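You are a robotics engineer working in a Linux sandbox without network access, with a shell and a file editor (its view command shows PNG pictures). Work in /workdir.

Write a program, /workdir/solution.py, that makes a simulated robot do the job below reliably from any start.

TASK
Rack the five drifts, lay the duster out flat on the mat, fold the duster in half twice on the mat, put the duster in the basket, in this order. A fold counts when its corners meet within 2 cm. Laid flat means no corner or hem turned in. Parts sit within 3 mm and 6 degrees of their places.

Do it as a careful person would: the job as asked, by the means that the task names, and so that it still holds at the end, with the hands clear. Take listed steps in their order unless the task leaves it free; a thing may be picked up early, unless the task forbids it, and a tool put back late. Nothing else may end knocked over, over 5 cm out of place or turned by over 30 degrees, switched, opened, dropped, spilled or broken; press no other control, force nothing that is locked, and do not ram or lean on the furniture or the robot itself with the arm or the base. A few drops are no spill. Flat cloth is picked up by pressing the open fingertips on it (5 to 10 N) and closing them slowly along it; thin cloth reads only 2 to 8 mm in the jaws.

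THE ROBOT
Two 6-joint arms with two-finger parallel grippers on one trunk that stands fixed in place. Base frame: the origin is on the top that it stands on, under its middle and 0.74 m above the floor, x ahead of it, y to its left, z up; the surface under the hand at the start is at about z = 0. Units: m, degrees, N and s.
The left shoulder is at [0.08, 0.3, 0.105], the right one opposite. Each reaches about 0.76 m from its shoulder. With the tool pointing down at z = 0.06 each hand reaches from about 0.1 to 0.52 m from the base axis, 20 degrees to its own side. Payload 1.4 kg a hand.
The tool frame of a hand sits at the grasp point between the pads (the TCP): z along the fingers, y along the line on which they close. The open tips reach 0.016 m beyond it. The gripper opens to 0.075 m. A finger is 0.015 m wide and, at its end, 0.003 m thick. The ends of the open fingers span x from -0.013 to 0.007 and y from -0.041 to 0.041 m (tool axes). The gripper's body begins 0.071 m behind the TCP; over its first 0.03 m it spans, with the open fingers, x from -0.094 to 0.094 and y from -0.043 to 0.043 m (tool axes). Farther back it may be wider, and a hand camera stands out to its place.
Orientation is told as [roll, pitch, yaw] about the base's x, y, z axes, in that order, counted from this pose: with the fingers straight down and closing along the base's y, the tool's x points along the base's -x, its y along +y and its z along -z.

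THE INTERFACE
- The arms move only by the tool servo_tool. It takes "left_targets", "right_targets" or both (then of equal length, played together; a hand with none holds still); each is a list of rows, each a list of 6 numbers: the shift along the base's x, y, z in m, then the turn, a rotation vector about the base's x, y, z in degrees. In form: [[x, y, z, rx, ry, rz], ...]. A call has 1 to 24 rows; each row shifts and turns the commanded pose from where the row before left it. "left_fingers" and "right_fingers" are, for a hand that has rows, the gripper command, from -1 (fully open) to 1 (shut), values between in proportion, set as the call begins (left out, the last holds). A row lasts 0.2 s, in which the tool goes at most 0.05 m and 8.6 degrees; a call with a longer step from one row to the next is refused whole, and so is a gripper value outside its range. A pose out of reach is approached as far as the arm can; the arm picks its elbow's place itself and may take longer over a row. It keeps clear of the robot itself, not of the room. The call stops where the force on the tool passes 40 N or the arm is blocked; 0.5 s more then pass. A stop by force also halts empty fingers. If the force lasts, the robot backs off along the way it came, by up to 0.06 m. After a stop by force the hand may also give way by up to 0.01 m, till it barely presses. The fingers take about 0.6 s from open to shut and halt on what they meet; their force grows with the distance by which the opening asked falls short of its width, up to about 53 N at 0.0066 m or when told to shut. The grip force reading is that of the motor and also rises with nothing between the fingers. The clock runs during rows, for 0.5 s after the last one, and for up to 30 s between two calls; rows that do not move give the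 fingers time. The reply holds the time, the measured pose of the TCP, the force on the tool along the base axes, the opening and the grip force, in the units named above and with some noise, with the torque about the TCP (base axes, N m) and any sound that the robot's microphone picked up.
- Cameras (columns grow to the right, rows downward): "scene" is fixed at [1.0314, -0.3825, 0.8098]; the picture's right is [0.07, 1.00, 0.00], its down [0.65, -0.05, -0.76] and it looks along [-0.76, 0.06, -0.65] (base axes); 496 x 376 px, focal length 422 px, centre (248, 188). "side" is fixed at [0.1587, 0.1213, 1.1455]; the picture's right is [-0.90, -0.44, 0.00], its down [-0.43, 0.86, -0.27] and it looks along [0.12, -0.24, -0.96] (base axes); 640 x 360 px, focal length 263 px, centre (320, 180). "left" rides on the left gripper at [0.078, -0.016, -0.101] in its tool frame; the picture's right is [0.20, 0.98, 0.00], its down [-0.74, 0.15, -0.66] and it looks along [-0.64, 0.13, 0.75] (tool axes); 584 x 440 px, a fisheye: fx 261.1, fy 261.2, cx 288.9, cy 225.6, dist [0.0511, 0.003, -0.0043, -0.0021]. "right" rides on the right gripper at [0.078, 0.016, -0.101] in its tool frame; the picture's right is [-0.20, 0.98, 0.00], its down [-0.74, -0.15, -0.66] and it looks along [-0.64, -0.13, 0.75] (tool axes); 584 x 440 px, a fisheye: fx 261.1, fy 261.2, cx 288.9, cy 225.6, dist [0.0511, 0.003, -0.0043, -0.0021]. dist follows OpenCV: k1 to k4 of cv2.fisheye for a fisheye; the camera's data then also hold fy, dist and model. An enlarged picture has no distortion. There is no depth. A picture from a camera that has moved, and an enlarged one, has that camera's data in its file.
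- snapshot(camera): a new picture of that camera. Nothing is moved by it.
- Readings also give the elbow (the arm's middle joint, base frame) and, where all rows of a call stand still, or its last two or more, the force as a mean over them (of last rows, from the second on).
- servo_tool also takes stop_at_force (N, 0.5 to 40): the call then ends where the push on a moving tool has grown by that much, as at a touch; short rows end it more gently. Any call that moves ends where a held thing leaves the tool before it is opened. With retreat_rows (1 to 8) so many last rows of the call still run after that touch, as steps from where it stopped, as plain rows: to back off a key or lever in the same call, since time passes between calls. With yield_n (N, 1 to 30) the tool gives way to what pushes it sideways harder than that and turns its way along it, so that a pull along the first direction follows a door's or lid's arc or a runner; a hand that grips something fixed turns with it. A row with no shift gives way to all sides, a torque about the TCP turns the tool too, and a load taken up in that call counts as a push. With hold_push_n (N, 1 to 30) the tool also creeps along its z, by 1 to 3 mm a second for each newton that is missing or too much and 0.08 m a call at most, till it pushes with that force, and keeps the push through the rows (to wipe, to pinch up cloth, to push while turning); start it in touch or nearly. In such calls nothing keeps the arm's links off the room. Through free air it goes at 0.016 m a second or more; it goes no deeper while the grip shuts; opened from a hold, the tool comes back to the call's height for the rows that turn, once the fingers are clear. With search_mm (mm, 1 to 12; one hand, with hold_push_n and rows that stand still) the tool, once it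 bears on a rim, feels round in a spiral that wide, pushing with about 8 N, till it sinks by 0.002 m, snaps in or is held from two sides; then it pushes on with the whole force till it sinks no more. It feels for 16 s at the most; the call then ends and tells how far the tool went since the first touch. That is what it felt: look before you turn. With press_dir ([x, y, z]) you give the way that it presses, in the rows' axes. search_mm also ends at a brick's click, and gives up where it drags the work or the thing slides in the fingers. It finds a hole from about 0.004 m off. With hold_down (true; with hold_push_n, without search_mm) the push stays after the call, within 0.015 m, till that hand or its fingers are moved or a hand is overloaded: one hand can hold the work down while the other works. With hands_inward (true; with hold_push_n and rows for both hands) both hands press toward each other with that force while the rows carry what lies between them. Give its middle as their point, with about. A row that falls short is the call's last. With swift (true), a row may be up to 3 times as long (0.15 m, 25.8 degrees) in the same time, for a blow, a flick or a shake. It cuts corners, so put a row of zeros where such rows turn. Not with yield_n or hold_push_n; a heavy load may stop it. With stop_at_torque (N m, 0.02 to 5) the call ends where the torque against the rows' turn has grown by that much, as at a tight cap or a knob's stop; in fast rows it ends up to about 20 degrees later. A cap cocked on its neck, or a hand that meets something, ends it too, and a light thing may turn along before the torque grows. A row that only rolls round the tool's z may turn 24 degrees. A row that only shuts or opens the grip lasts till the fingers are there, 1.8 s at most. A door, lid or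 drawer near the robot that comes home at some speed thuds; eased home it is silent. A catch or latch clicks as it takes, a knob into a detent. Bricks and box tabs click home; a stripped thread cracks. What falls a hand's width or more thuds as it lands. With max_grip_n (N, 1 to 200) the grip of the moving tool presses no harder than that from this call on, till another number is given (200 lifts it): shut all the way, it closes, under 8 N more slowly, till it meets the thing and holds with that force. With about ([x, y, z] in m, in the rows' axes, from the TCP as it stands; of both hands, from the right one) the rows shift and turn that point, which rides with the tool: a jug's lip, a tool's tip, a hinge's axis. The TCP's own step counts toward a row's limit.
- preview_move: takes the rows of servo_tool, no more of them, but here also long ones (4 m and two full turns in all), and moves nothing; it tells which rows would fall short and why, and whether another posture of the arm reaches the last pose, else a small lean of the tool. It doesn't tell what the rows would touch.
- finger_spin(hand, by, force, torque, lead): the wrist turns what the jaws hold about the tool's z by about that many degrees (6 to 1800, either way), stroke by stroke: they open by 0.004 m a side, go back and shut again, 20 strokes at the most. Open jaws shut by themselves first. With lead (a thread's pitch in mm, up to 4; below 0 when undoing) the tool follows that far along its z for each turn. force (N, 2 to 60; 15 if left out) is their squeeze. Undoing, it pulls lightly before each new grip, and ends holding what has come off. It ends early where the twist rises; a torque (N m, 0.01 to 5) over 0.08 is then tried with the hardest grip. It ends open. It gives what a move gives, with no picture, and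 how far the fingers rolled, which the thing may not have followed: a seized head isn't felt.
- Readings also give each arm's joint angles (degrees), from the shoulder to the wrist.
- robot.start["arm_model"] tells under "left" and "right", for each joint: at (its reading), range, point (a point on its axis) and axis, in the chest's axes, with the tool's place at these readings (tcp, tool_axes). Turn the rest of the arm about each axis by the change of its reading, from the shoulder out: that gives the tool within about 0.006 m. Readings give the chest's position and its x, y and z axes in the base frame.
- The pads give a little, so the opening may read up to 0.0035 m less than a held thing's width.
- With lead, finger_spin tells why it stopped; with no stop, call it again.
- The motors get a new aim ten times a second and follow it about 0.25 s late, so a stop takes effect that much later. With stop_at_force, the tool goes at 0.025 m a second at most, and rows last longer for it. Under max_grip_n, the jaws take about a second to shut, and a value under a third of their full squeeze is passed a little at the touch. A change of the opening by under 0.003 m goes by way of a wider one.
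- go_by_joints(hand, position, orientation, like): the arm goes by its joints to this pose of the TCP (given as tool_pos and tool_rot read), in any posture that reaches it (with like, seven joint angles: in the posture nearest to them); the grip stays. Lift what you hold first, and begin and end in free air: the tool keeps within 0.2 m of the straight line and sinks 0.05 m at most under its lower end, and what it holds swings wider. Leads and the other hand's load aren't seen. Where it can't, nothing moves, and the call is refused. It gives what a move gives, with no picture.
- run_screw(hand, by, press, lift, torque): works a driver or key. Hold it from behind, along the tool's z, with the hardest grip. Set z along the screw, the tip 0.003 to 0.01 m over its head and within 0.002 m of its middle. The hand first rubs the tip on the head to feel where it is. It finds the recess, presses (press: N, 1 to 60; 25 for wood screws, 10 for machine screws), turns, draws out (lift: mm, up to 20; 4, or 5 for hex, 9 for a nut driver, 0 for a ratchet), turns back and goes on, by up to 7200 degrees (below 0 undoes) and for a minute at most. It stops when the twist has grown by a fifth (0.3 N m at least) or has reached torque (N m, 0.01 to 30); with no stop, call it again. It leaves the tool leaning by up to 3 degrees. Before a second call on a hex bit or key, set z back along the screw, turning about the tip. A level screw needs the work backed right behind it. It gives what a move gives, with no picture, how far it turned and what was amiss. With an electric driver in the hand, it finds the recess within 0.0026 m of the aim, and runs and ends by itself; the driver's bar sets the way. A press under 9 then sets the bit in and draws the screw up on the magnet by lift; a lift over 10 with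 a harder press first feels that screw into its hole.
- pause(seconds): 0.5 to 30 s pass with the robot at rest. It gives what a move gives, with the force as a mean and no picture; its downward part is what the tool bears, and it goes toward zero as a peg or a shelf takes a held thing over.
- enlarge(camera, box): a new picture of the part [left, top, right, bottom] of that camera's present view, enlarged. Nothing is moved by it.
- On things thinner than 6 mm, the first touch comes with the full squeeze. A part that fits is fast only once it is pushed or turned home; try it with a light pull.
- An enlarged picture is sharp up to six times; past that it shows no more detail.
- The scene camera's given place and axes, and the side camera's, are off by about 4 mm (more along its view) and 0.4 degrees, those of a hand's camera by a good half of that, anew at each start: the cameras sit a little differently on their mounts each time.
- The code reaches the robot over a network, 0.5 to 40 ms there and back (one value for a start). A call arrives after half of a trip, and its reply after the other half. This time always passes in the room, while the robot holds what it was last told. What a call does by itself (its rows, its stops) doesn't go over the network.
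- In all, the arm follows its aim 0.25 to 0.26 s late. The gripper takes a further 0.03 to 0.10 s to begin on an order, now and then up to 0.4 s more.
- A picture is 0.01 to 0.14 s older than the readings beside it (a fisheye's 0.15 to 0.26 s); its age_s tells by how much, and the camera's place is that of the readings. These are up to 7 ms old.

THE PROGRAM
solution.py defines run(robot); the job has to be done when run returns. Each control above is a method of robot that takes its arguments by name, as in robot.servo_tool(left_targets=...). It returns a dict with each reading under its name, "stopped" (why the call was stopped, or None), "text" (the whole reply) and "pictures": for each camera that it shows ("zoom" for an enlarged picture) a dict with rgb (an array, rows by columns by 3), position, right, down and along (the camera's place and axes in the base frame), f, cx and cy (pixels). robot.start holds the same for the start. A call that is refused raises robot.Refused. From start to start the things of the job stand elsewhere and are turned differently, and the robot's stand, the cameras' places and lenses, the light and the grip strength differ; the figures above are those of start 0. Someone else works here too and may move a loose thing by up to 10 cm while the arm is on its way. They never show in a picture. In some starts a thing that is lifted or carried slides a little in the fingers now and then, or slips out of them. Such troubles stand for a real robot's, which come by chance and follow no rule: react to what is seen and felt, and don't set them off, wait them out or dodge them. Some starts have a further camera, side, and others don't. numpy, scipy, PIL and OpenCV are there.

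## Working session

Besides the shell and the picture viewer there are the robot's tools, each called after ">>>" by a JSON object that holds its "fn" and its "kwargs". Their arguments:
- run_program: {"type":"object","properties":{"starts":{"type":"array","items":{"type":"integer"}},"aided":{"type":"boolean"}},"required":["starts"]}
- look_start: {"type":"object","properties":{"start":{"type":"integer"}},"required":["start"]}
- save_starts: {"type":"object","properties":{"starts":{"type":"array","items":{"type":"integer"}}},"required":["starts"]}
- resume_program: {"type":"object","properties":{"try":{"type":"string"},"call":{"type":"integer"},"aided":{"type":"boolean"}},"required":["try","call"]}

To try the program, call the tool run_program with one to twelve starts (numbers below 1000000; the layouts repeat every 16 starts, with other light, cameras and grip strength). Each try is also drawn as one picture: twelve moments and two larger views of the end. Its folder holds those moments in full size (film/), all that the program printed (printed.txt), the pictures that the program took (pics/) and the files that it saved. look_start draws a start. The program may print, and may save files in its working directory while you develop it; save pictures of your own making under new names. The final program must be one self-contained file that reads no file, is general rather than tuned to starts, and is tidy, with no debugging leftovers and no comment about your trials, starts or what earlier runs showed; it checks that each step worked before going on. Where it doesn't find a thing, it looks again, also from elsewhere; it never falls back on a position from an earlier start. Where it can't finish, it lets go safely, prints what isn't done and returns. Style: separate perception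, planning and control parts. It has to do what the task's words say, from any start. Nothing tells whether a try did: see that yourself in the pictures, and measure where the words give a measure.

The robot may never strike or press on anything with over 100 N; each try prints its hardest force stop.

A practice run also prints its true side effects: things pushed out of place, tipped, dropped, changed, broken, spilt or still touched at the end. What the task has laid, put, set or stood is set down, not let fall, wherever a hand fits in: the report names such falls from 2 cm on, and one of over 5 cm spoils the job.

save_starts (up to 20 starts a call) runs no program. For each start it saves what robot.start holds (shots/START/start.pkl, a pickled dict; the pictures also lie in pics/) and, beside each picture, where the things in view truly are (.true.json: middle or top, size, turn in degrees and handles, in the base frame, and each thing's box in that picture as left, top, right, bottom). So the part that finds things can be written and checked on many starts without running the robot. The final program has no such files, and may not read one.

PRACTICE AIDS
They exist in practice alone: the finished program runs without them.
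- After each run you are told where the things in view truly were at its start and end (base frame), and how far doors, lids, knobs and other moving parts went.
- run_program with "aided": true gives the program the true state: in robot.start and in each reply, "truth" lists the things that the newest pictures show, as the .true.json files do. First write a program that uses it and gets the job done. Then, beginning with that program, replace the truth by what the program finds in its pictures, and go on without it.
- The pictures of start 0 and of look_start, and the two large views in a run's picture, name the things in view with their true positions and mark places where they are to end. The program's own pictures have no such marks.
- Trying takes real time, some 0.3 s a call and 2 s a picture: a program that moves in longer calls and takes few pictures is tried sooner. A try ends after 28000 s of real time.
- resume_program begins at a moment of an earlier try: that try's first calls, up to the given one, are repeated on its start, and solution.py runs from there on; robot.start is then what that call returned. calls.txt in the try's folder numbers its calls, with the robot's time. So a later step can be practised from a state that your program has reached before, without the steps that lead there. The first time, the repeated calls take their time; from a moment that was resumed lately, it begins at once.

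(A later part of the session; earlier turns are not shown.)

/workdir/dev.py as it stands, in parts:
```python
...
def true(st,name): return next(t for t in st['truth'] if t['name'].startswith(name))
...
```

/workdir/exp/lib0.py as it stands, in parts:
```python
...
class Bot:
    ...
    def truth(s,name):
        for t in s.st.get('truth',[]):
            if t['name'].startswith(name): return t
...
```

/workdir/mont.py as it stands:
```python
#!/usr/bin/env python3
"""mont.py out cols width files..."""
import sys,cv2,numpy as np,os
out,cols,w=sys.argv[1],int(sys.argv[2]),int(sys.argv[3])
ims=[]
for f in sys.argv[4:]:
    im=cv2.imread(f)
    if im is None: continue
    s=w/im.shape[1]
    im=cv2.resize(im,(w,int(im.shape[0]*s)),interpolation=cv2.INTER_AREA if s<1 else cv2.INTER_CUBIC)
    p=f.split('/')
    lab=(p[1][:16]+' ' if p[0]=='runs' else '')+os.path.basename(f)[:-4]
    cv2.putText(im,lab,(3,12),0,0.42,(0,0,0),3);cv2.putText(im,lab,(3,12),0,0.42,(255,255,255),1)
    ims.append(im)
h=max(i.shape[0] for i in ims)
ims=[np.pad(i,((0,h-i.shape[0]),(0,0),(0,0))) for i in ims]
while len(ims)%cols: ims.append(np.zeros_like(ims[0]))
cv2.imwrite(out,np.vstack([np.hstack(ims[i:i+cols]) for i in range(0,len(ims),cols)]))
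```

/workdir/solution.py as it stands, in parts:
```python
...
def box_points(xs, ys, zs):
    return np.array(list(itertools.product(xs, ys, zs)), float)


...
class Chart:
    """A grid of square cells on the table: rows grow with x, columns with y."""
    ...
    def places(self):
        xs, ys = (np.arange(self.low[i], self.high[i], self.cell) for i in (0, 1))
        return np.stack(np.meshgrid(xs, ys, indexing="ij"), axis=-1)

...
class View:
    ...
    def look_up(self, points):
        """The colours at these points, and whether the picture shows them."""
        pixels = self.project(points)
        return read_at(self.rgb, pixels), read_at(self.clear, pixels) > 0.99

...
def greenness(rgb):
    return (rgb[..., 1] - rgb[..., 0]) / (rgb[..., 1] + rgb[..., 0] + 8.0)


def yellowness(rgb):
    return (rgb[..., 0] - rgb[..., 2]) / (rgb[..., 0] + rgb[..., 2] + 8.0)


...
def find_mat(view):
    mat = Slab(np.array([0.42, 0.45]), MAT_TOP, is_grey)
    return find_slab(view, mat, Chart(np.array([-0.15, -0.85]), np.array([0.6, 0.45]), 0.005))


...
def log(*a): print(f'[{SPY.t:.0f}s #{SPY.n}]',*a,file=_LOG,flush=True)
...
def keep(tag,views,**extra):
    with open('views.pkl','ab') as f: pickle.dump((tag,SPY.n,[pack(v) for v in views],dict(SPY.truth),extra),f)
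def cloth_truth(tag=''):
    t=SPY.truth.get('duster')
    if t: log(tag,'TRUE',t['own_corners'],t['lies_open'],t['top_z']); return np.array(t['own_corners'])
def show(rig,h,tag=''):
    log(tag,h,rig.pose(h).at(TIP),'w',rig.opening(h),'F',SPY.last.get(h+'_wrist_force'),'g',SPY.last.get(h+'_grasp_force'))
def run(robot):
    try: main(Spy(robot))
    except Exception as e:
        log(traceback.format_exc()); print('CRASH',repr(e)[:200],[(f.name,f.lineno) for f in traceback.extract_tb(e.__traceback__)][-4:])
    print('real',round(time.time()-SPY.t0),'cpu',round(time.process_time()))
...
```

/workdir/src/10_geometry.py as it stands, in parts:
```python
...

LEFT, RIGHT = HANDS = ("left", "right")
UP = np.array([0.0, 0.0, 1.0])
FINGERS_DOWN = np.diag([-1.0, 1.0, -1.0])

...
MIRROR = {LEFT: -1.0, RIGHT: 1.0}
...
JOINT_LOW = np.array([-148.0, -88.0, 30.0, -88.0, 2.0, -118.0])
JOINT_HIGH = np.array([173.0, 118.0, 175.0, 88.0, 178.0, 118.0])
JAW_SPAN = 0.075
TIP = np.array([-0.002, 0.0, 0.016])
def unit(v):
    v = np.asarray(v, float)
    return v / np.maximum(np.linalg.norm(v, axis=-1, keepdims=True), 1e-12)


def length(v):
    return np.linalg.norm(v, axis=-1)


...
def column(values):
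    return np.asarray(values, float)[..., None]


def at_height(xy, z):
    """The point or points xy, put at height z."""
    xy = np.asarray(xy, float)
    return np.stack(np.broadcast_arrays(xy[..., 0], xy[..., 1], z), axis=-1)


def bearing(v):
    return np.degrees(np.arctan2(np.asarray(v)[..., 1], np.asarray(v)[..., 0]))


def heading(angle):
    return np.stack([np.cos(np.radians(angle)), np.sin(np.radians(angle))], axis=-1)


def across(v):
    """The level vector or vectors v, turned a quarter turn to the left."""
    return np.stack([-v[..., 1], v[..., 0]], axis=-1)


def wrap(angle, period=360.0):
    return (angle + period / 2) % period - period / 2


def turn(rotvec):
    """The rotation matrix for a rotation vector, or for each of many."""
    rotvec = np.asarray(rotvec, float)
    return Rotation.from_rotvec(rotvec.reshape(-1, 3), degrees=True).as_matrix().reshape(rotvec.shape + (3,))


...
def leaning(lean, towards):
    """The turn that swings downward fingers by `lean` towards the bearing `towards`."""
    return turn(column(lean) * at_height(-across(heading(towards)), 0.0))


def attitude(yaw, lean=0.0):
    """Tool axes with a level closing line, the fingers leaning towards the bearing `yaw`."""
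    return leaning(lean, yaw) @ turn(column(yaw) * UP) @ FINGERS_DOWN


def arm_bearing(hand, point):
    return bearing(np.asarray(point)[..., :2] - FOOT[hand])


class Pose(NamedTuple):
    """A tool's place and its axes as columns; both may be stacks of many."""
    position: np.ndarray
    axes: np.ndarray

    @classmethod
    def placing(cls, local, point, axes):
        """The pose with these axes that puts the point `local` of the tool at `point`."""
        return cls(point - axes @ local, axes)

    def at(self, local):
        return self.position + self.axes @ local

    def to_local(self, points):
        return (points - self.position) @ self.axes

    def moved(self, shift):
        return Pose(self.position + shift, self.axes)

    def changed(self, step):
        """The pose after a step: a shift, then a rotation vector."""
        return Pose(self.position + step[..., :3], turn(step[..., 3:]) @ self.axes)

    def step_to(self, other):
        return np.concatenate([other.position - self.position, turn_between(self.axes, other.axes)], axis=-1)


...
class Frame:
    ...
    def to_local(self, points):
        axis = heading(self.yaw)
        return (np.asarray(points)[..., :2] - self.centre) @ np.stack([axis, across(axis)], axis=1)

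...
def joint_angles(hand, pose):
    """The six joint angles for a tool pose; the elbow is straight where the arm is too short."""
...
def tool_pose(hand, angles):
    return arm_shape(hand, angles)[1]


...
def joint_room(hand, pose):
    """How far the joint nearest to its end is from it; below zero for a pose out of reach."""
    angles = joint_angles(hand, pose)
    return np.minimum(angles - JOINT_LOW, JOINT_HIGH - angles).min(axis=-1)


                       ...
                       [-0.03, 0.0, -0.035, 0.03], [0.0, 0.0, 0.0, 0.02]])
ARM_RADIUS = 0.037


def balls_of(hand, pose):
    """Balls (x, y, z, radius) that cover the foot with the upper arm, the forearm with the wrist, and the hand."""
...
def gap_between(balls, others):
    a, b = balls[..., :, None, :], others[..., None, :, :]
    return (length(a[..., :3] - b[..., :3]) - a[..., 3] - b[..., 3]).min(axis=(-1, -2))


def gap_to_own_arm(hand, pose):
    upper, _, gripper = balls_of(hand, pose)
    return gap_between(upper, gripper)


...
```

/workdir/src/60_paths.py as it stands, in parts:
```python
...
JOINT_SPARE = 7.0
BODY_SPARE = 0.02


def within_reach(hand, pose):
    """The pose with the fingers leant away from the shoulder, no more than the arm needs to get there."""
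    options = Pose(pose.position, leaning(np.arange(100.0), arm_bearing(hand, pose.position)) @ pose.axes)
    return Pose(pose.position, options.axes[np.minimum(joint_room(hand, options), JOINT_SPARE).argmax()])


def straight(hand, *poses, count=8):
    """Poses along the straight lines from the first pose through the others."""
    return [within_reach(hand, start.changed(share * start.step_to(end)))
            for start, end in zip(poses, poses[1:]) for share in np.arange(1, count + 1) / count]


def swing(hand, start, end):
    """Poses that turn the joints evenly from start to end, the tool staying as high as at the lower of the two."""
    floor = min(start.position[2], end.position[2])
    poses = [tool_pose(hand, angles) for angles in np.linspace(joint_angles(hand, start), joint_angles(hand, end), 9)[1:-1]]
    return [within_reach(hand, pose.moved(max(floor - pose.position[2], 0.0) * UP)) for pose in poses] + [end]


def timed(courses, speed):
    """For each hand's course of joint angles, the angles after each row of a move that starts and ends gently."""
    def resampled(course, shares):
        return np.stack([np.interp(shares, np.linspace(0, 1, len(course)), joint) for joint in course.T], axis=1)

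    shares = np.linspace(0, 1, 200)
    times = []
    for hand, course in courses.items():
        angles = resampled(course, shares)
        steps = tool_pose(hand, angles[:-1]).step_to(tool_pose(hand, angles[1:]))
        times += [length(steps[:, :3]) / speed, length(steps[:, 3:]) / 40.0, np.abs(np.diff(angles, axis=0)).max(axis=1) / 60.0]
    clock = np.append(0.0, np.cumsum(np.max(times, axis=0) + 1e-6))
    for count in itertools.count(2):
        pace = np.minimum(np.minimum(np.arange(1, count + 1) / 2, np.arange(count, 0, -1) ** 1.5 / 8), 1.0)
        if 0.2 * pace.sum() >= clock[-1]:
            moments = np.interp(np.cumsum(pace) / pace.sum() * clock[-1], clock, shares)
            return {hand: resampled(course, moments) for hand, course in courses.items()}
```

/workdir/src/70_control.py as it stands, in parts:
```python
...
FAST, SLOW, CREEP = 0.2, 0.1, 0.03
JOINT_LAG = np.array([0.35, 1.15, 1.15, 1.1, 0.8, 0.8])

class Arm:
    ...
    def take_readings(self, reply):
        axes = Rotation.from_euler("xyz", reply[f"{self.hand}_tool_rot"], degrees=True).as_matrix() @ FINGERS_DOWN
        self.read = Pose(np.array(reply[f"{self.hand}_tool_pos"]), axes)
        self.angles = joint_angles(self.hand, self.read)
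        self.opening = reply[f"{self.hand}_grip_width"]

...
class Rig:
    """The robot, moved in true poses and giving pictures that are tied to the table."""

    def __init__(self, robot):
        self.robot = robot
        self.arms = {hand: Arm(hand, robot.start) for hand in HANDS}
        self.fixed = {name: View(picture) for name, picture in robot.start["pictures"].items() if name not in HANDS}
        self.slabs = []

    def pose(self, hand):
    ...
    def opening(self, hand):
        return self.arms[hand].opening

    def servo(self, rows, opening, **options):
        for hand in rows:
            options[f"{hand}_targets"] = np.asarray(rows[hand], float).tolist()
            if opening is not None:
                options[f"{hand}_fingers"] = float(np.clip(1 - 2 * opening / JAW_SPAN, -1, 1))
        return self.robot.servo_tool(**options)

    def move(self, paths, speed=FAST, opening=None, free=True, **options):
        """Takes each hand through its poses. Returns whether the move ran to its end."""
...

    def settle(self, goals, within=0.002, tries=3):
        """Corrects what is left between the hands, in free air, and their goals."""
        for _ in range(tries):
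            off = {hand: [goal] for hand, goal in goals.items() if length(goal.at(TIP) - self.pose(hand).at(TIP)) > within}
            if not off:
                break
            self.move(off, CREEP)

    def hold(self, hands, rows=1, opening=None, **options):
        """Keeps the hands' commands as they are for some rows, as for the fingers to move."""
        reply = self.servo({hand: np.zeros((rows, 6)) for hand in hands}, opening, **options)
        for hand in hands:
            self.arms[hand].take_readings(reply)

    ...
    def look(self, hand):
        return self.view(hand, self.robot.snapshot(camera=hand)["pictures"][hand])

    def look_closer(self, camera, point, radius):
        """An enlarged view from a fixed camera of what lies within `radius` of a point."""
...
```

View /workdir/my/m.png

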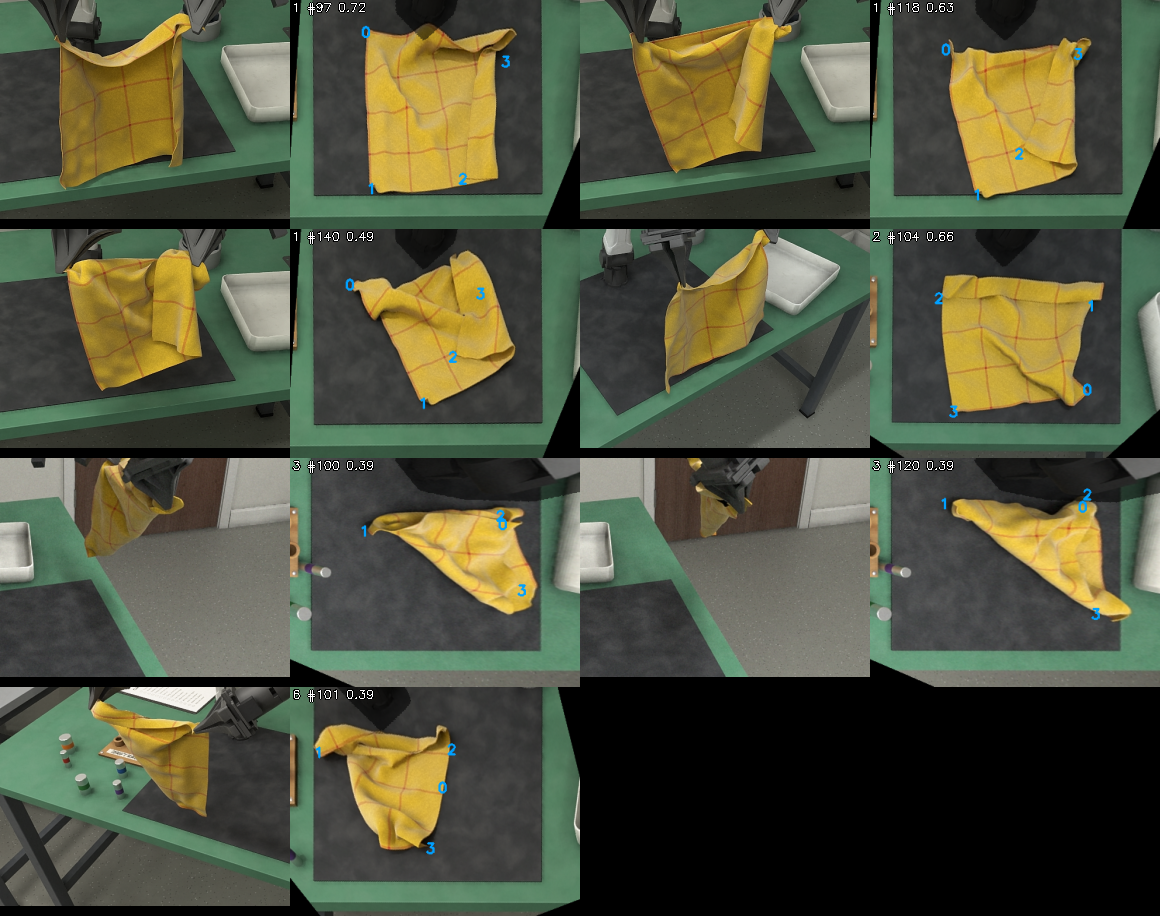

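```bash
cd /workdir; grep -h -E "yaws|robot's body" runs/012_start[123]/log.txt | cut -c1-220 | sed 's/np.float64//g; s/out of reach, approached as far as the arm can//' | head -12;  python3 - <<'E'
from dev import *
for p in ([0.17,-0.41],[0.14,-0.405],[0.14,-0.435]):
  print(p)
  for lean,to in ((0,0),(12,125),(20,0),(20,180)):
    yaw=np.arange(-210,91,15.); P=Pose.placing(TIP,at_height(p,0.005),leaning(lean,to)@attitude(yaw))
    print(lean,to,' '.join(f'{y:.0f}:{g*1000:.0f}' for y,g,r in zip(yaw,gap_to_own_arm(RIGHT,P),joint_room(RIGHT,P)) if r>5))
E
./mont.py my/m.png 2 496 runs/012_start1/film/$(ls runs/012_start1/film | sed -n 7p) runs/012_start1/film/$(ls runs/012_start1/film | sed -n 9p)
```

```text
[135s #89] yaws {'left': (-134.45101797916317), 'right': (-43.87188288871826)}
[143s #92]   txt: right hand : row 22 (row 22: the arm would meet the robot's body; short by 0.004 m and 0.0 degrees)
[157s #102]   txt: right hand : row 4 (row 4: the arm would meet the robot's body; short by 0.003 m and 0.0 degrees)
[168s #110] yaws {'left': (-134.76801071234416), 'right': (-42.371272031427054)}
[177s #113]   txt: right hand : row 22 (row 22: the arm would meet the robot's body; short by 0.007 m and 1.0 degrees)
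[203s #131] yaws {'left': (-135.41078717184666), 'right': (50.0)}
[235s #152] yaws {'left': (-25.721510182780605), 'right': (50.0)}
[165s #96] yaws {'left': (-132.75820149953626), 'right': (-44.949261638999076)}
[174s #99]   txt: right hand : row 21 (row 21: the arm would meet the robot's body; short by 0.009 m and 1.0 degrees)
[153s #92] yaws {'left': (-18.653237477838843), 'right': (-45.9479148441776)}
[162s #95]   txt: right hand : row 21 (row 21: the arm would meet the robot's body; short by 0.009 m and 1.0 degrees)
[181s #112] yaws {'left': (-132.9777128851103), 'right': (-68.7704414643157)}
[0.17, -0.41]
0 0 -165:16 -150:34 -135:38 -120:45 -105:48 -90:24 -75:1 -60:-19 -45:-28 -30:-19 -15:1 0:24 15:48 30:45 45:38 60:34 75:16
12 125 -165:38 -150:55 -135:60 -120:66 -105:64 -90:39 -75:16 -60:-1 -45:-7 -30:2 -15:20 0:44 15:69 30:65 45:59 60:54 75:36
20 0 -195:-17 -180:-2 -165:15 -150:18 -135:24 -120:31 -105:8 -90:-15 -75:-40 -60:-59 -45:-51 -30:-28 -15:-3 0:22 15:25 30:18 45:13 60:5
20 180 -150:54 -135:63 -120:68 -105:76 -90:61 -75:37 -60:16 -45:2 -30:-1 -15:9 0:29 15:54 30:74 45:68 60:63 75:50 90:34
[0.14, -0.405]
0 0 -180:-13 -165:7 -150:12 -135:18 -120:26 -105:21 -90:-2 -75:-26 -60:-44 -45:-44 -30:-26 -15:-2 0:22 15:26 30:18 45:12 60:6 75:-13
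12 125 -165:26 -150:34 -135:39 -120:47 -105:37 -90:12 -75:-10 -60:-24 -45:-24 -30:-8 -15:14 0:39 15:46 30:39 45:34 60:25
20 0 -210:-37 -195:-22 -180:-4 -165:-2 -150:4 -135:11 -120:2 -105:-21 -90:-42 -75:-61 -60:-62 -45:-40 -30:-16 -15:7 0:9 15:1 30:-5 45:-8
20 180 -150:34 -135:38 -120:45 -105:53 -90:35 -75:11 -60:-11 -45:-23 -30:-20 -15:-3 0:20 15:45 30:46 45:39 60:35 75:20 90:4
[0.14, -0.435]
0 0 -180:17 -165:35 -150:39 -135:46 -120:50 -105:26 -90:3 -75:-17 -60:-26 -45:-19 -30:1 -15:24 0:48 15:46 30:40 45:35 60:18
12 125 -180:37 -165:56 -150:60 -135:67 -120:70 -105:45 -90:21 -75:3 -60:-5 -45:1 -30:18 -15:41 0:65 15:68 30:61 45:57 60:40
20 0 -210:-12 -195:4 -180:23 -165:26 -150:32 -135:36 -120:12 -105:-11 -90:-32 -75:-47 -60:-40 -45:-19 -30:5 -15:29 0:33 15:26 30:21 45:10
20 180 -165:46 -150:57 -135:62 -120:70 -105:61 -90:37 -75:15 -60:-2 -45:-6 -30:3 -15:21 0:45 15:71 30:64 45:58 60:48 75:31
```

View /workdir/my/m.png

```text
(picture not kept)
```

```bash
cd /workdir; python3 - <<'E'
s=open('src/10_geometry.py').read()
a=s.index('def gap_to_own_arm')
s=s[:a]+'''def gap_to_body(hand, pose):
    """The room between a hand and its own upper arm, or between the arm and the trunk."""
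    upper, lower, gripper = balls_of(hand, pose)
    return np.minimum(gap_between(upper, gripper), gap_between(np.concatenate([lower, gripper], axis=-2), TRUNK_BALLS))


def gap_between_arms(poses):
    return gap_between(*(np.concatenate(balls_of(hand, poses[hand]), axis=-2) for hand in HANDS))
'''
s=s.replace("ARM_RADIUS = 0.037\n","ARM_RADIUS = 0.037\nTRUNK_BALLS = np.array([[0.0, 0.0, 0.02, 0.055], *([0.0, 0.0, z, 0.035] for z in np.arange(0.08, 0.6, 0.05))])\n")
s=s.replace('LEFT, RIGHT = HANDS = ("left", "right")\n','LEFT, RIGHT = HANDS = ("left", "right")\nOTHER = {LEFT: RIGHT, RIGHT: LEFT}\n')
s=s.replace('''    def at(self, local):''','''    @classmethod
    def stacked(cls, poses):
        return cls(*map(np.array, zip(*poses)))

    def item(self, index):
        return Pose(self.position[index], self.axes[index])

    def at(self, local):''')
open('src/10_geometry.py','w').write(s)
s=open('src/60_paths.py').read()
a=s.index('def within_reach'); b=s.index('def straight')
s=s[:a]+'''def hardship(hand, poses):
    """Zero for poses that the arm takes with room to spare; grows with what is missing."""
    return (np.maximum(JOINT_SPARE - joint_room(hand, poses), 0.0)
            + 400 * np.maximum(BODY_SPARE - gap_to_body(hand, poses), 0.0))


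def holding_pose(hand, tip, axes):
    """The pose that puts the fingertips at `tip`, as near to the given axes as the arm can take it."""
    lean, towards, twist = box_points(range(0, 90, 6), range(0, 360, 30), range(-90, 91, 15)).T
    options = Pose.placing(TIP, tip, leaning(lean, towards + arm_bearing(hand, tip)) @ turn(column(twist) * UP) @ axes)
    return options.item(np.argmin(30 * hardship(hand, options) + lean + 0.7 * np.abs(twist)))


def within_reach(hand, pose):
    """The pose with the fingers leant away from the shoulder, no more than the arm needs to get there."""
    options = Pose.placing(TIP, pose.at(TIP), leaning(np.arange(100.0), arm_bearing(hand, pose.position)) @ pose.axes)
    return options.item(np.minimum(joint_room(hand, options), JOINT_SPARE - 1).argmax())


'''+s[b:]
a=s.index('def swing'); b=s.index('def timed')
s=s[:a]+'''def swing(hand, start, end, other):
    """Poses along a curve of the joints from start to end that keeps clear of the body and the other arm.

    `other` is the pose of the other hand. The fingertips stay as high as at the lower end.
    """
    first, last = joint_angles(hand, start), joint_angles(hand, end)
    floor = min(start.at(TIP)[2], end.at(TIP)[2]) - 0.005
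    share = column(np.linspace(0, 1, SWING_POSES + 1)[1:-1])
    bows = np.random.default_rng(0).normal(size=(200, 1, 6)) * np.linspace(0, 50, 200)[:, None, None]
    for tried in (bows[:1], bows):
        courses = first + share * (last - first) + 4 * share * (1 - share) * tried
        poses = tool_pose(hand, np.clip(courses, JOINT_LOW + JOINT_SPARE, JOINT_HIGH - JOINT_SPARE))
        room = np.min([gap_to_body(hand, poses) - BODY_SPARE, poses.at(TIP)[..., 2] - floor,
                       gap_between_arms({hand: poses, OTHER[hand]: other}) - ARM_SPARE], axis=0)
        missing = np.maximum(-room, 0.0).sum(axis=1)
        if missing[0] < 0.005:
            break
    best = np.argmin(3000 * missing + length(tried[:, 0]))
    return [poses.item((best, i)) for i in range(len(share))] + [end]


def swings(starts, goals):
    """Moves, each a path for one hand or both, that take the hands from `starts` to `goals` without meeting."""
    plans = []
    for order in itertools.permutations(goals):
        poses, paths, room = dict(starts), {}, ARM_SPARE
        for hand in order:
            paths[hand] = swing(hand, starts[hand], goals[hand], poses[OTHER[hand]])
            room = min(room, gap_between_arms({**poses, hand: Pose.stacked(paths[hand])}).min())
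            poses[hand] = goals[hand]
        if len(paths) == 1 or gap_between_arms({hand: Pose.stacked(paths[hand]) for hand in HANDS}).min() > ARM_SPARE:
            return [paths]
        plans.append((room, [{hand: paths[hand]} for hand in order]))
    return max(plans, key=lambda plan: plan[0])[1]


'''+s[b:]
s=s.replace("BODY_SPARE = 0.02\n","BODY_SPARE, ARM_SPARE = 0.022, 0.035\nSWING_POSES = 12\n")
open('src/60_paths.py','w').write(s)
s=open('src/70_control.py').read()
s=s.replace('''    def settle(self''','''    def line(self, goals, speed=SLOW, **options):
        """Takes the hands straight to their goals."""
        return self.move({hand: straight(hand, self.pose(hand), goal) for hand, goal in goals.items()}, speed, **options)

    def travel(self, goals, opening=None):
        """Takes the hands to their goals, over all that lies on the table."""
        def raised(poses):
            return {hand: within_reach(hand, pose.moved(max(TRAVEL_HEIGHT - pose.at(TIP)[2], 0.0) * UP))
                    for hand, pose in poses.items()}

        now = {hand: self.pose(hand) for hand in HANDS}
        above_now, above_goals = raised({hand: now[hand] for hand in goals}), raised(goals)
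        return all(self.move({hand: straight(hand, now[hand], above_now[hand], count=3) + path
                              + straight(hand, above_goals[hand], goals[hand], count=3)
                              for hand, path in paths.items()}, opening=opening)
                   for paths in swings({**now, **above_now}, above_goals))

    def settle(self''')
s=s.replace("JOINT_LAG =","TRAVEL_HEIGHT = 0.1\nJOINT_LAG =")
open('src/70_control.py','w').write(s)
E
cat > exp/c1.py <<'E'
LOOK={RIGHT:[-47,-40,112,79,74,105],LEFT:[43,0,70,65,57,58]}
def is_duster(rgb): return (yellowness(rgb)>0.3)&(greenness(rgb)<0.02)
def mat_chart(mat,cell=0.002): return Chart(mat.frame.centre-[0.24,0.25],mat.frame.centre+[0.3,0.3],cell)
def outline(views,chart):
    yes=no=0
    for v in views:
        rgb,sh=v.look_up(at_height(chart.places(),0.005)); d=is_duster(rgb); yes=yes+(d&sh); no=no+(~d&sh)
    m=ndimage.binary_fill_holes((yes>0)&(no==0)); lab,n=ndimage.label(m)
    return lab==1+np.argmax(np.bincount(lab[m])[1:])
def park(rig,hands=HANDS):
    dy=rig.slabs[0].frame.centre[1]+0.3 if rig.slabs else 0.05
    g={h:tool_pose(h,LOOK[h]).moved(np.array([0,dy+0.02,0])*(h==LEFT)) for h in hands}
    g={h:p for h,p in g.items() if length(p.position-rig.pose(h).position)>0.03}
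    if g: rig.travel(g,opening=JAW_SPAN)
def survey(rig):
    park(rig); mat=rig.slabs[0]
    return [rig.look_closer('scene',at_height(mat.frame.centre,0),0.24)]+[rig.look(h) for h in HANDS]
def setup(robot):
    rig=Rig(robot); park(rig)
    mat=find_mat(rig.look_closer('scene',np.array([0.22,-0.25,0]),0.33)); rig.slabs.append(mat); log('mat',mat.frame)
    return rig
def pinch_pose(h,spot,line,lean_want=0,yaw_near=None):
    yaw,lean=box_points(arm_bearing(h,spot)+np.arange(-125,126,5.),np.arange(-30,41,5.),[0]).T[:2]
    low=Pose.placing(TIP,at_height(spot,0.005+0.006*np.abs(np.sin(np.radians(lean)))),attitude(yaw,lean))
    hard=hardship(h,low)+hardship(h,low.moved(0.04*UP))
    cost=30*hard+np.abs(wrap(yaw+90-line,180))+0.7*np.abs(lean-lean_want)+0.1*np.abs(wrap(yaw-(arm_bearing(h,spot) if yaw_near is None else yaw_near)))
    i=cost.argmin()
    return low.item(i) if hard[i]<2 else None
def hover(rig,poses,w,z=0.05):
    rig.travel({h:within_reach(h,p.moved(z*UP)) for h,p in poses.items()},opening=w)
    return {h:rig.look(h) for h in poses}
def pinch(rig,poses,w,push=7,pics=None,lift=0.04):
    rig.line({h:p.moved(0.015*UP) for h,p in poses.items()},opening=w,free=False)
    rig.line({h:p.moved(-0.004*UP) for h,p in poses.items()},CREEP,free=False)
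    rig.hold(poses,5,hold_push_n=push,press_dir=[0,0,-1])
    for h in poses: show(rig,h,f'pressed (aim {poses[h].at(TIP)})')
    rig.hold(poses,7,opening=0,hold_push_n=push,press_dir=[0,0,-1],max_grip_n=200)
    for h in poses: show(rig,h,'shut')
    if any(SPY.last[h+'_grasp_force']<30 for h in poses):
        rig.hold(poses,2,opening=0,max_grip_n=50)
        for h in poses: show(rig,h,'shut again')
    if lift: rig.line({h:rig.pose(h).moved(lift*UP) for h in poses},free=False)
    for h in poses: show(rig,h,'lifted')
    if pics is not None:
        for h in poses: pics.append(rig.look_closer('scene',poses[h].at(TIP)+0.02*UP,0.07))
    return {h:rig.opening(h)>0.0004 and SPY.last[h+'_grasp_force']>3 for h in poses}
def yaw_of(pose): return bearing(pose.axes[:,1])-90
def hold_at(h,xy,z,yaw,lean=0,to=0): return holding_pose(h,at_height(xy,z),leaning(lean,to)@attitude(yaw))
def swing_to(rig,goals,speed=0.15):
    return rig.move({h:swing(h,rig.pose(h),g,goals.get(OTHER[h],rig.pose(OTHER[h]))) for h,g in goals.items()},speed,free=False)
def span_now(rig): return length(rig.pose(LEFT).at(TIP)-rig.pose(RIGHT).at(TIP))
def release(rig,outs,style=1):
    """outs: hand -> outward unit"""
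    rig.hold(outs,2,opening=0.04 if style==0 else 0.014)
    rig.move({h:straight(h,rig.pose(h),rig.pose(h).moved(at_height(o*0.015*style,0.006)),rig.pose(h).moved(at_height(o*0.02*style,0.05)),count=2) for h,o in outs.items()},0.06,free=False)
E
cat > exp/c2.py <<'E'
class X:
    def __init__(s,robot):
        s.rig=setup(robot); s.mat=s.rig.slabs[0]; s.chart=mat_chart(s.mat); s.P=s.chart.places(); s.my=s.mat.frame.centre[1]
        s.rng=np.random.default_rng(int(abs(s.rig.fixed['scene'].position[0])*1e4))
        s.F=np.array([s.mat.frame.centre[0]+0.055,max(-0.285,s.my-0.065)])
    def state(s,name='',views=None):
        views=views or survey(s.rig); keep('state',views,mat=s.mat.frame.__dict__,name=name); s.C=cloth_truth(name); s.m=outline(views,s.chart); return s.C
    def inward(s,c,r=0.04):
        d=(length(s.P-c[:2])<r)&s.m
        return unit((s.P[d] if d.any() else s.P[s.m]).mean(0)-c[:2])
    def cover(s,c): return s.m[length(s.P-c[:2])<0.035].mean()
    def near(s,xy): return int(length(s.C[:,:2]-xy).argmin())
    def pic(s,name,p,r): keep('pic',[s.rig.look_closer('scene',np.array(p,float),r)],name=name); return cloth_truth(name)
    def grab(s,todo,tag,d=0.02,w=0.04,phi=90,yaw_near={},U=None,lift=0.04):
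        rig=s.rig; poses={}; U=U or {h:s.inward(s.C[i]) for h,i in todo.items()}
        for h,i in todo.items():
            poses[h]=pinch_pose(h,s.C[i,:2]+d*U[h],bearing(U[h])+phi*MIRROR[h],yaw_near=yaw_near.get(h))
            if poses[h] is None: log('unreachable',h,s.C[i]); return None
        hover(rig,poses,w); pics=[]
        ok=pinch(rig,poses,w,pics=pics,lift=lift); C=np.array(SPY.truth['duster']['own_corners'])
        for h,i in todo.items():
            log('PINCH',tag,h,d,w,round(float(wrap(bearing(poses[h].axes[:,1])-bearing(U[h]),180))),'lean',round(np.degrees(np.arccos(min(1,-poses[h].axes[2,2])))),rig.opening(h),SPY.last[h+'_grasp_force'],rig.pose(h).to_local(C[i]))
        keep('pinch',pics,name=tag)
        if all(ok.values()): return {h:wrap(yaw_of(poses[h])-bearing(U[h])) for h in todo}
        if any(ok.values()): rig.line({h:poses[h].moved(0.005*UP) for h in todo},free=False)
        rig.hold(todo,2,opening=w)
    def kite(s):
        rig=s.rig; laid=False; T=np.array([0.28,s.my+0.2]); E=np.array([0.35,s.my-0.2])
        for it in range(7):
            C=s.state()
            i=C[:,1].argmax() if laid else np.argmin([s.cover(c)+(pinch_pose(RIGHT,c[:2],0) is None) for c in C])
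            rel=s.grab({RIGHT:i},'trail' if laid else 'first')
            if not rel: continue
            yaw=np.clip(wrap(100+rel[RIGHT]+35),-100,100)-35
            hang=hold_at(RIGHT,T,0.45,np.clip(yaw,-70,120))
            laid=swing_to(rig,{RIGHT:hold_at(RIGHT,(T+E)/2,0.3,(yaw+wrap(yaw_of(rig.pose(RIGHT))))/2)},FAST) and swing_to(rig,{RIGHT:hang},FAST) and rig.line({RIGHT:hold_at(RIGHT,E,0.012,yaw)},0.15,free=False)
            C=s.state('kite',[rig.look_closer('scene',at_height(s.mat.frame.centre,0),0.24),rig.look(LEFT)]); j=(i+2)%4
            if laid and length(C[j,:2]-E)>0.355 and s.cover(C[j])<0.45:
                for k in range(2):
                    if s.grab({LEFT:j},'diag'): return True
                    park(rig,[LEFT]); s.state('kite',[rig.look_closer('scene',at_height(s.mat.frame.centre,0),0.24),rig.look(LEFT)])
            release(rig,{RIGHT:unit(E-T)},0)
    def triangle(s):
        rig=s.rig; a=heading(135.); n=heading(45.); turn_=135-bearing(rig.pose(LEFT).position-rig.pose(RIGHT).position)
        yaws={h:yaw_of(rig.pose(h))+turn_ for h in HANDS}
        at=lambda off,z,span:{h:hold_at(h,s.F+off*n-MIRROR[h]*a*span/2,z,yaws[h]) for h in HANDS}
        rig.line({h:within_reach(h,rig.pose(h).moved(0.2*UP)) for h in HANDS},0.15,free=False)
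        rig.line(at(0.21,0.25,0.395),0.15,free=False); s.pic('diag',at_height(s.F+0.2*n,0.15),0.2)
        rig.line(at(0,0.012,0.39),free=False); release(rig,{LEFT:a,RIGHT:-a},s.style)
    def unfold(s):
        rig=s.rig; n=heading(45.)
        for k in range(3):
            C=s.state('triangle'); i=int((C[:,:2]@n).argmax()); j=(i+2)%4
            if length(C[i]-C[j])<0.06 and C[j,2]>C[i,2]: i=j
            rel=s.grab({RIGHT:i},'apex',d=0.025,w=0.03,U={RIGHT:-n})
            if rel: break
        else: return
        mid=(C[(i+1)%4,:2]+C[(i+3)%4,:2])/2; yaw=yaw_of(rig.pose(RIGHT))
        keys=[hold_at(RIGHT,mid+o*n,z,yaw) for o,z in ((0.08,0.11),(-0.02,0.15),(-0.13,0.11),(-0.185,0.04),(-0.195,0.012))]
        rig.move({RIGHT:straight(RIGHT,rig.pose(RIGHT),*keys,count=3)},SLOW,free=False); s.pic('unfolded',at_height(s.F,0),0.18); release(rig,{RIGHT:-n},s.style); return True
    def fold1(s):
        rig=s.rig
        for k in range(2):
            C=s.state('flat'); c=C[:,:2].mean(0); nl,nr,fl,fr=[s.near(c+d) for d in ([-.15,.15],[-.15,-.15],[.15,.15],[.15,-.15])]
            mode=[(0.02,0.04,90),(0.018,0.04,45),(0.01,0.045,0)][s.rng.integers(3)]
            rel=s.grab({LEFT:nl,RIGHT:nr},'fold1',*mode,U={LEFT:unit(c-C[nl,:2]),RIGHT:unit(c-C[nr,:2])},yaw_near={RIGHT:0,LEFT:-50})
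            if rel: break
        else: return
        fwd=unit(across(C[fr,:2]-C[fl,:2])); paths={}; outs={}
        for h,i in ((LEFT,fl),(RIGHT,fr)):
            p=rig.pose(h); a=p.at(TIP)[:2]; outs[h]=unit(C[i,:2]-c); b=C[i,:2]-0.018*outs[h]; yaw=yaw_of(p)
            paths[h]=straight(h,p,*[hold_at(h,a+t*(b-a),z,yaw) for t,z in ((0.25,0.09),(0.5,0.115),(0.8,0.08),(1,0.03),(1,0.014))],count=3)
        rig.move(paths,SLOW,free=False); s.pic('fold1 held',at_height(s.F+[0.07,0],0),0.17); release(rig,outs,s.style); return True
    def fold2(s):
        rig=s.rig; C=s.state('half'); o=np.argsort(C[:,1]); a,b=C[o[:2],:2].mean(0),C[o[2:],:2].mean(0); u=unit(b-a); v=across(u)
        d,w,phi=[(0.015,0.075,90),(0.015,0.045,0),(0.02,0.075,0),(0.04,0.07,0)][s.rng.integers(4)]
        pose=pinch_pose(RIGHT,a+0.07*v+d*u,bearing(u)+phi,yaw_near=0); hover(rig,{RIGHT:pose},w); ok=pinch(rig,{RIGHT:pose},w,push=9,lift=0.05); log('PINCH fold2',d,w,phi,rig.opening(RIGHT))
        s.pic('fold2 lifted',pose.at(TIP)+[0,0.04,0.02],0.11); p=rig.pose(RIGHT); a=p.at(TIP)[:2]; b=b+0.07*v-0.02*u
        rig.move({RIGHT:straight(RIGHT,p,*[hold_at(RIGHT,a+t*(b-a),z,yaw_of(p),l,bearing(-u)) for t,z,l in ((0.25,0.09,0),(0.5,0.115,15),(0.8,0.08,30),(1,0.035,35),(1,0.02,35))],count=3)},SLOW,free=False)
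        release(rig,{RIGHT:u},s.style); s.state('quarter')
E
cat > exp/e10.py <<'E'
def main(robot):
    x=X(robot); x.style=int(x.rng.random()<0.6); log('STYLE',x.style)
    if not x.kite(): return
    x.triangle()
    x.unfold() and x.fold1() and x.fold2()
E
./mk c1 c2 e10
cat > fake.py <<'E'
"""kinematic stand-in for the robot: catches crashes before a real run"""
import sys,pickle,os,time,numpy as np
os.makedirs('/tmp/fk',exist_ok=True); os.chdir('/tmp/fk')
exec(compile(open('/workdir/solution.py').read(),'/workdir/solution.py','exec'))
class Fake:
    class Refused(Exception): pass
    def __init__(s,n):
        import json
        s.start=pickle.load(open(f'/workdir/shots/{n}/start.pkl','rb')); s.start['truth']=json.load(open(f'/workdir/shots/{n}/pics/000_scene.true.json'))['things']; s.st=dict(s.start); s.st['text']='time_s'; s.calls=0
    def servo_tool(s,**k):
        s.calls+=1
        for h in HANDS:
            if h+'_targets' not in k: continue
            rows=np.array(k[h+'_targets']); assert len(rows)<=24 and length(rows[:,:3]).max()<=0.05 and length(rows[:,3:]).max()<=8.6,rows
            P=Pose(np.array(s.st[h+'_tool_pos']),Rotation.from_euler('xyz',s.st[h+'_tool_rot'],degrees=True).as_matrix())
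            for r in rows: P=P.changed(r)
            s.st[h+'_tool_pos']=P.position.tolist(); s.st[h+'_tool_rot']=Rotation.from_matrix(P.axes).as_euler('xyz',degrees=True).tolist()
            if h+'_fingers' in k: s.st[h+'_grip_width']=max(0.002,(1-k[h+'_fingers'])*0.0375); s.st[h+'_grasp_force']=50
        s.st['time_s']+=0.2*len(rows)+0.5
        return dict(s.st)
    def pause(s,seconds): return dict(s.st)
    def snapshot(s,camera): return dict(text='time_s',stopped=None,pictures={camera:s.start['pictures'][camera]})
    def enlarge(s,camera,box): return dict(text='time_s',stopped=None,pictures={'zoom':s.start['pictures'][camera]})
f=Fake(int(sys.argv[1]) if len(sys.argv)>1 else 0)
if len(sys.argv)>2: exec(sys.argv[2])
run(f); print('calls',f.calls,'time',f.st['time_s'])
E
python3 fake.py 0 "
def main(robot):
    x=X(robot); x.style=1; x.state(); x.grab({RIGHT:3},'a'); x.rig.travel({LEFT:hold_at(LEFT,[0.3,-0.1],0.04,-90),RIGHT:hold_at(RIGHT,[0.35,-0.5],0.02,-90)}); x.triangle(); x.unfold(); x.fold1(); x.fold2(); x.kite()
outline=lambda v,c: length(c.places()-[0.26,-0.32])<0.08
"
```

```text
real 8 cpu 8
calls 140 time 337.59999999999985
```

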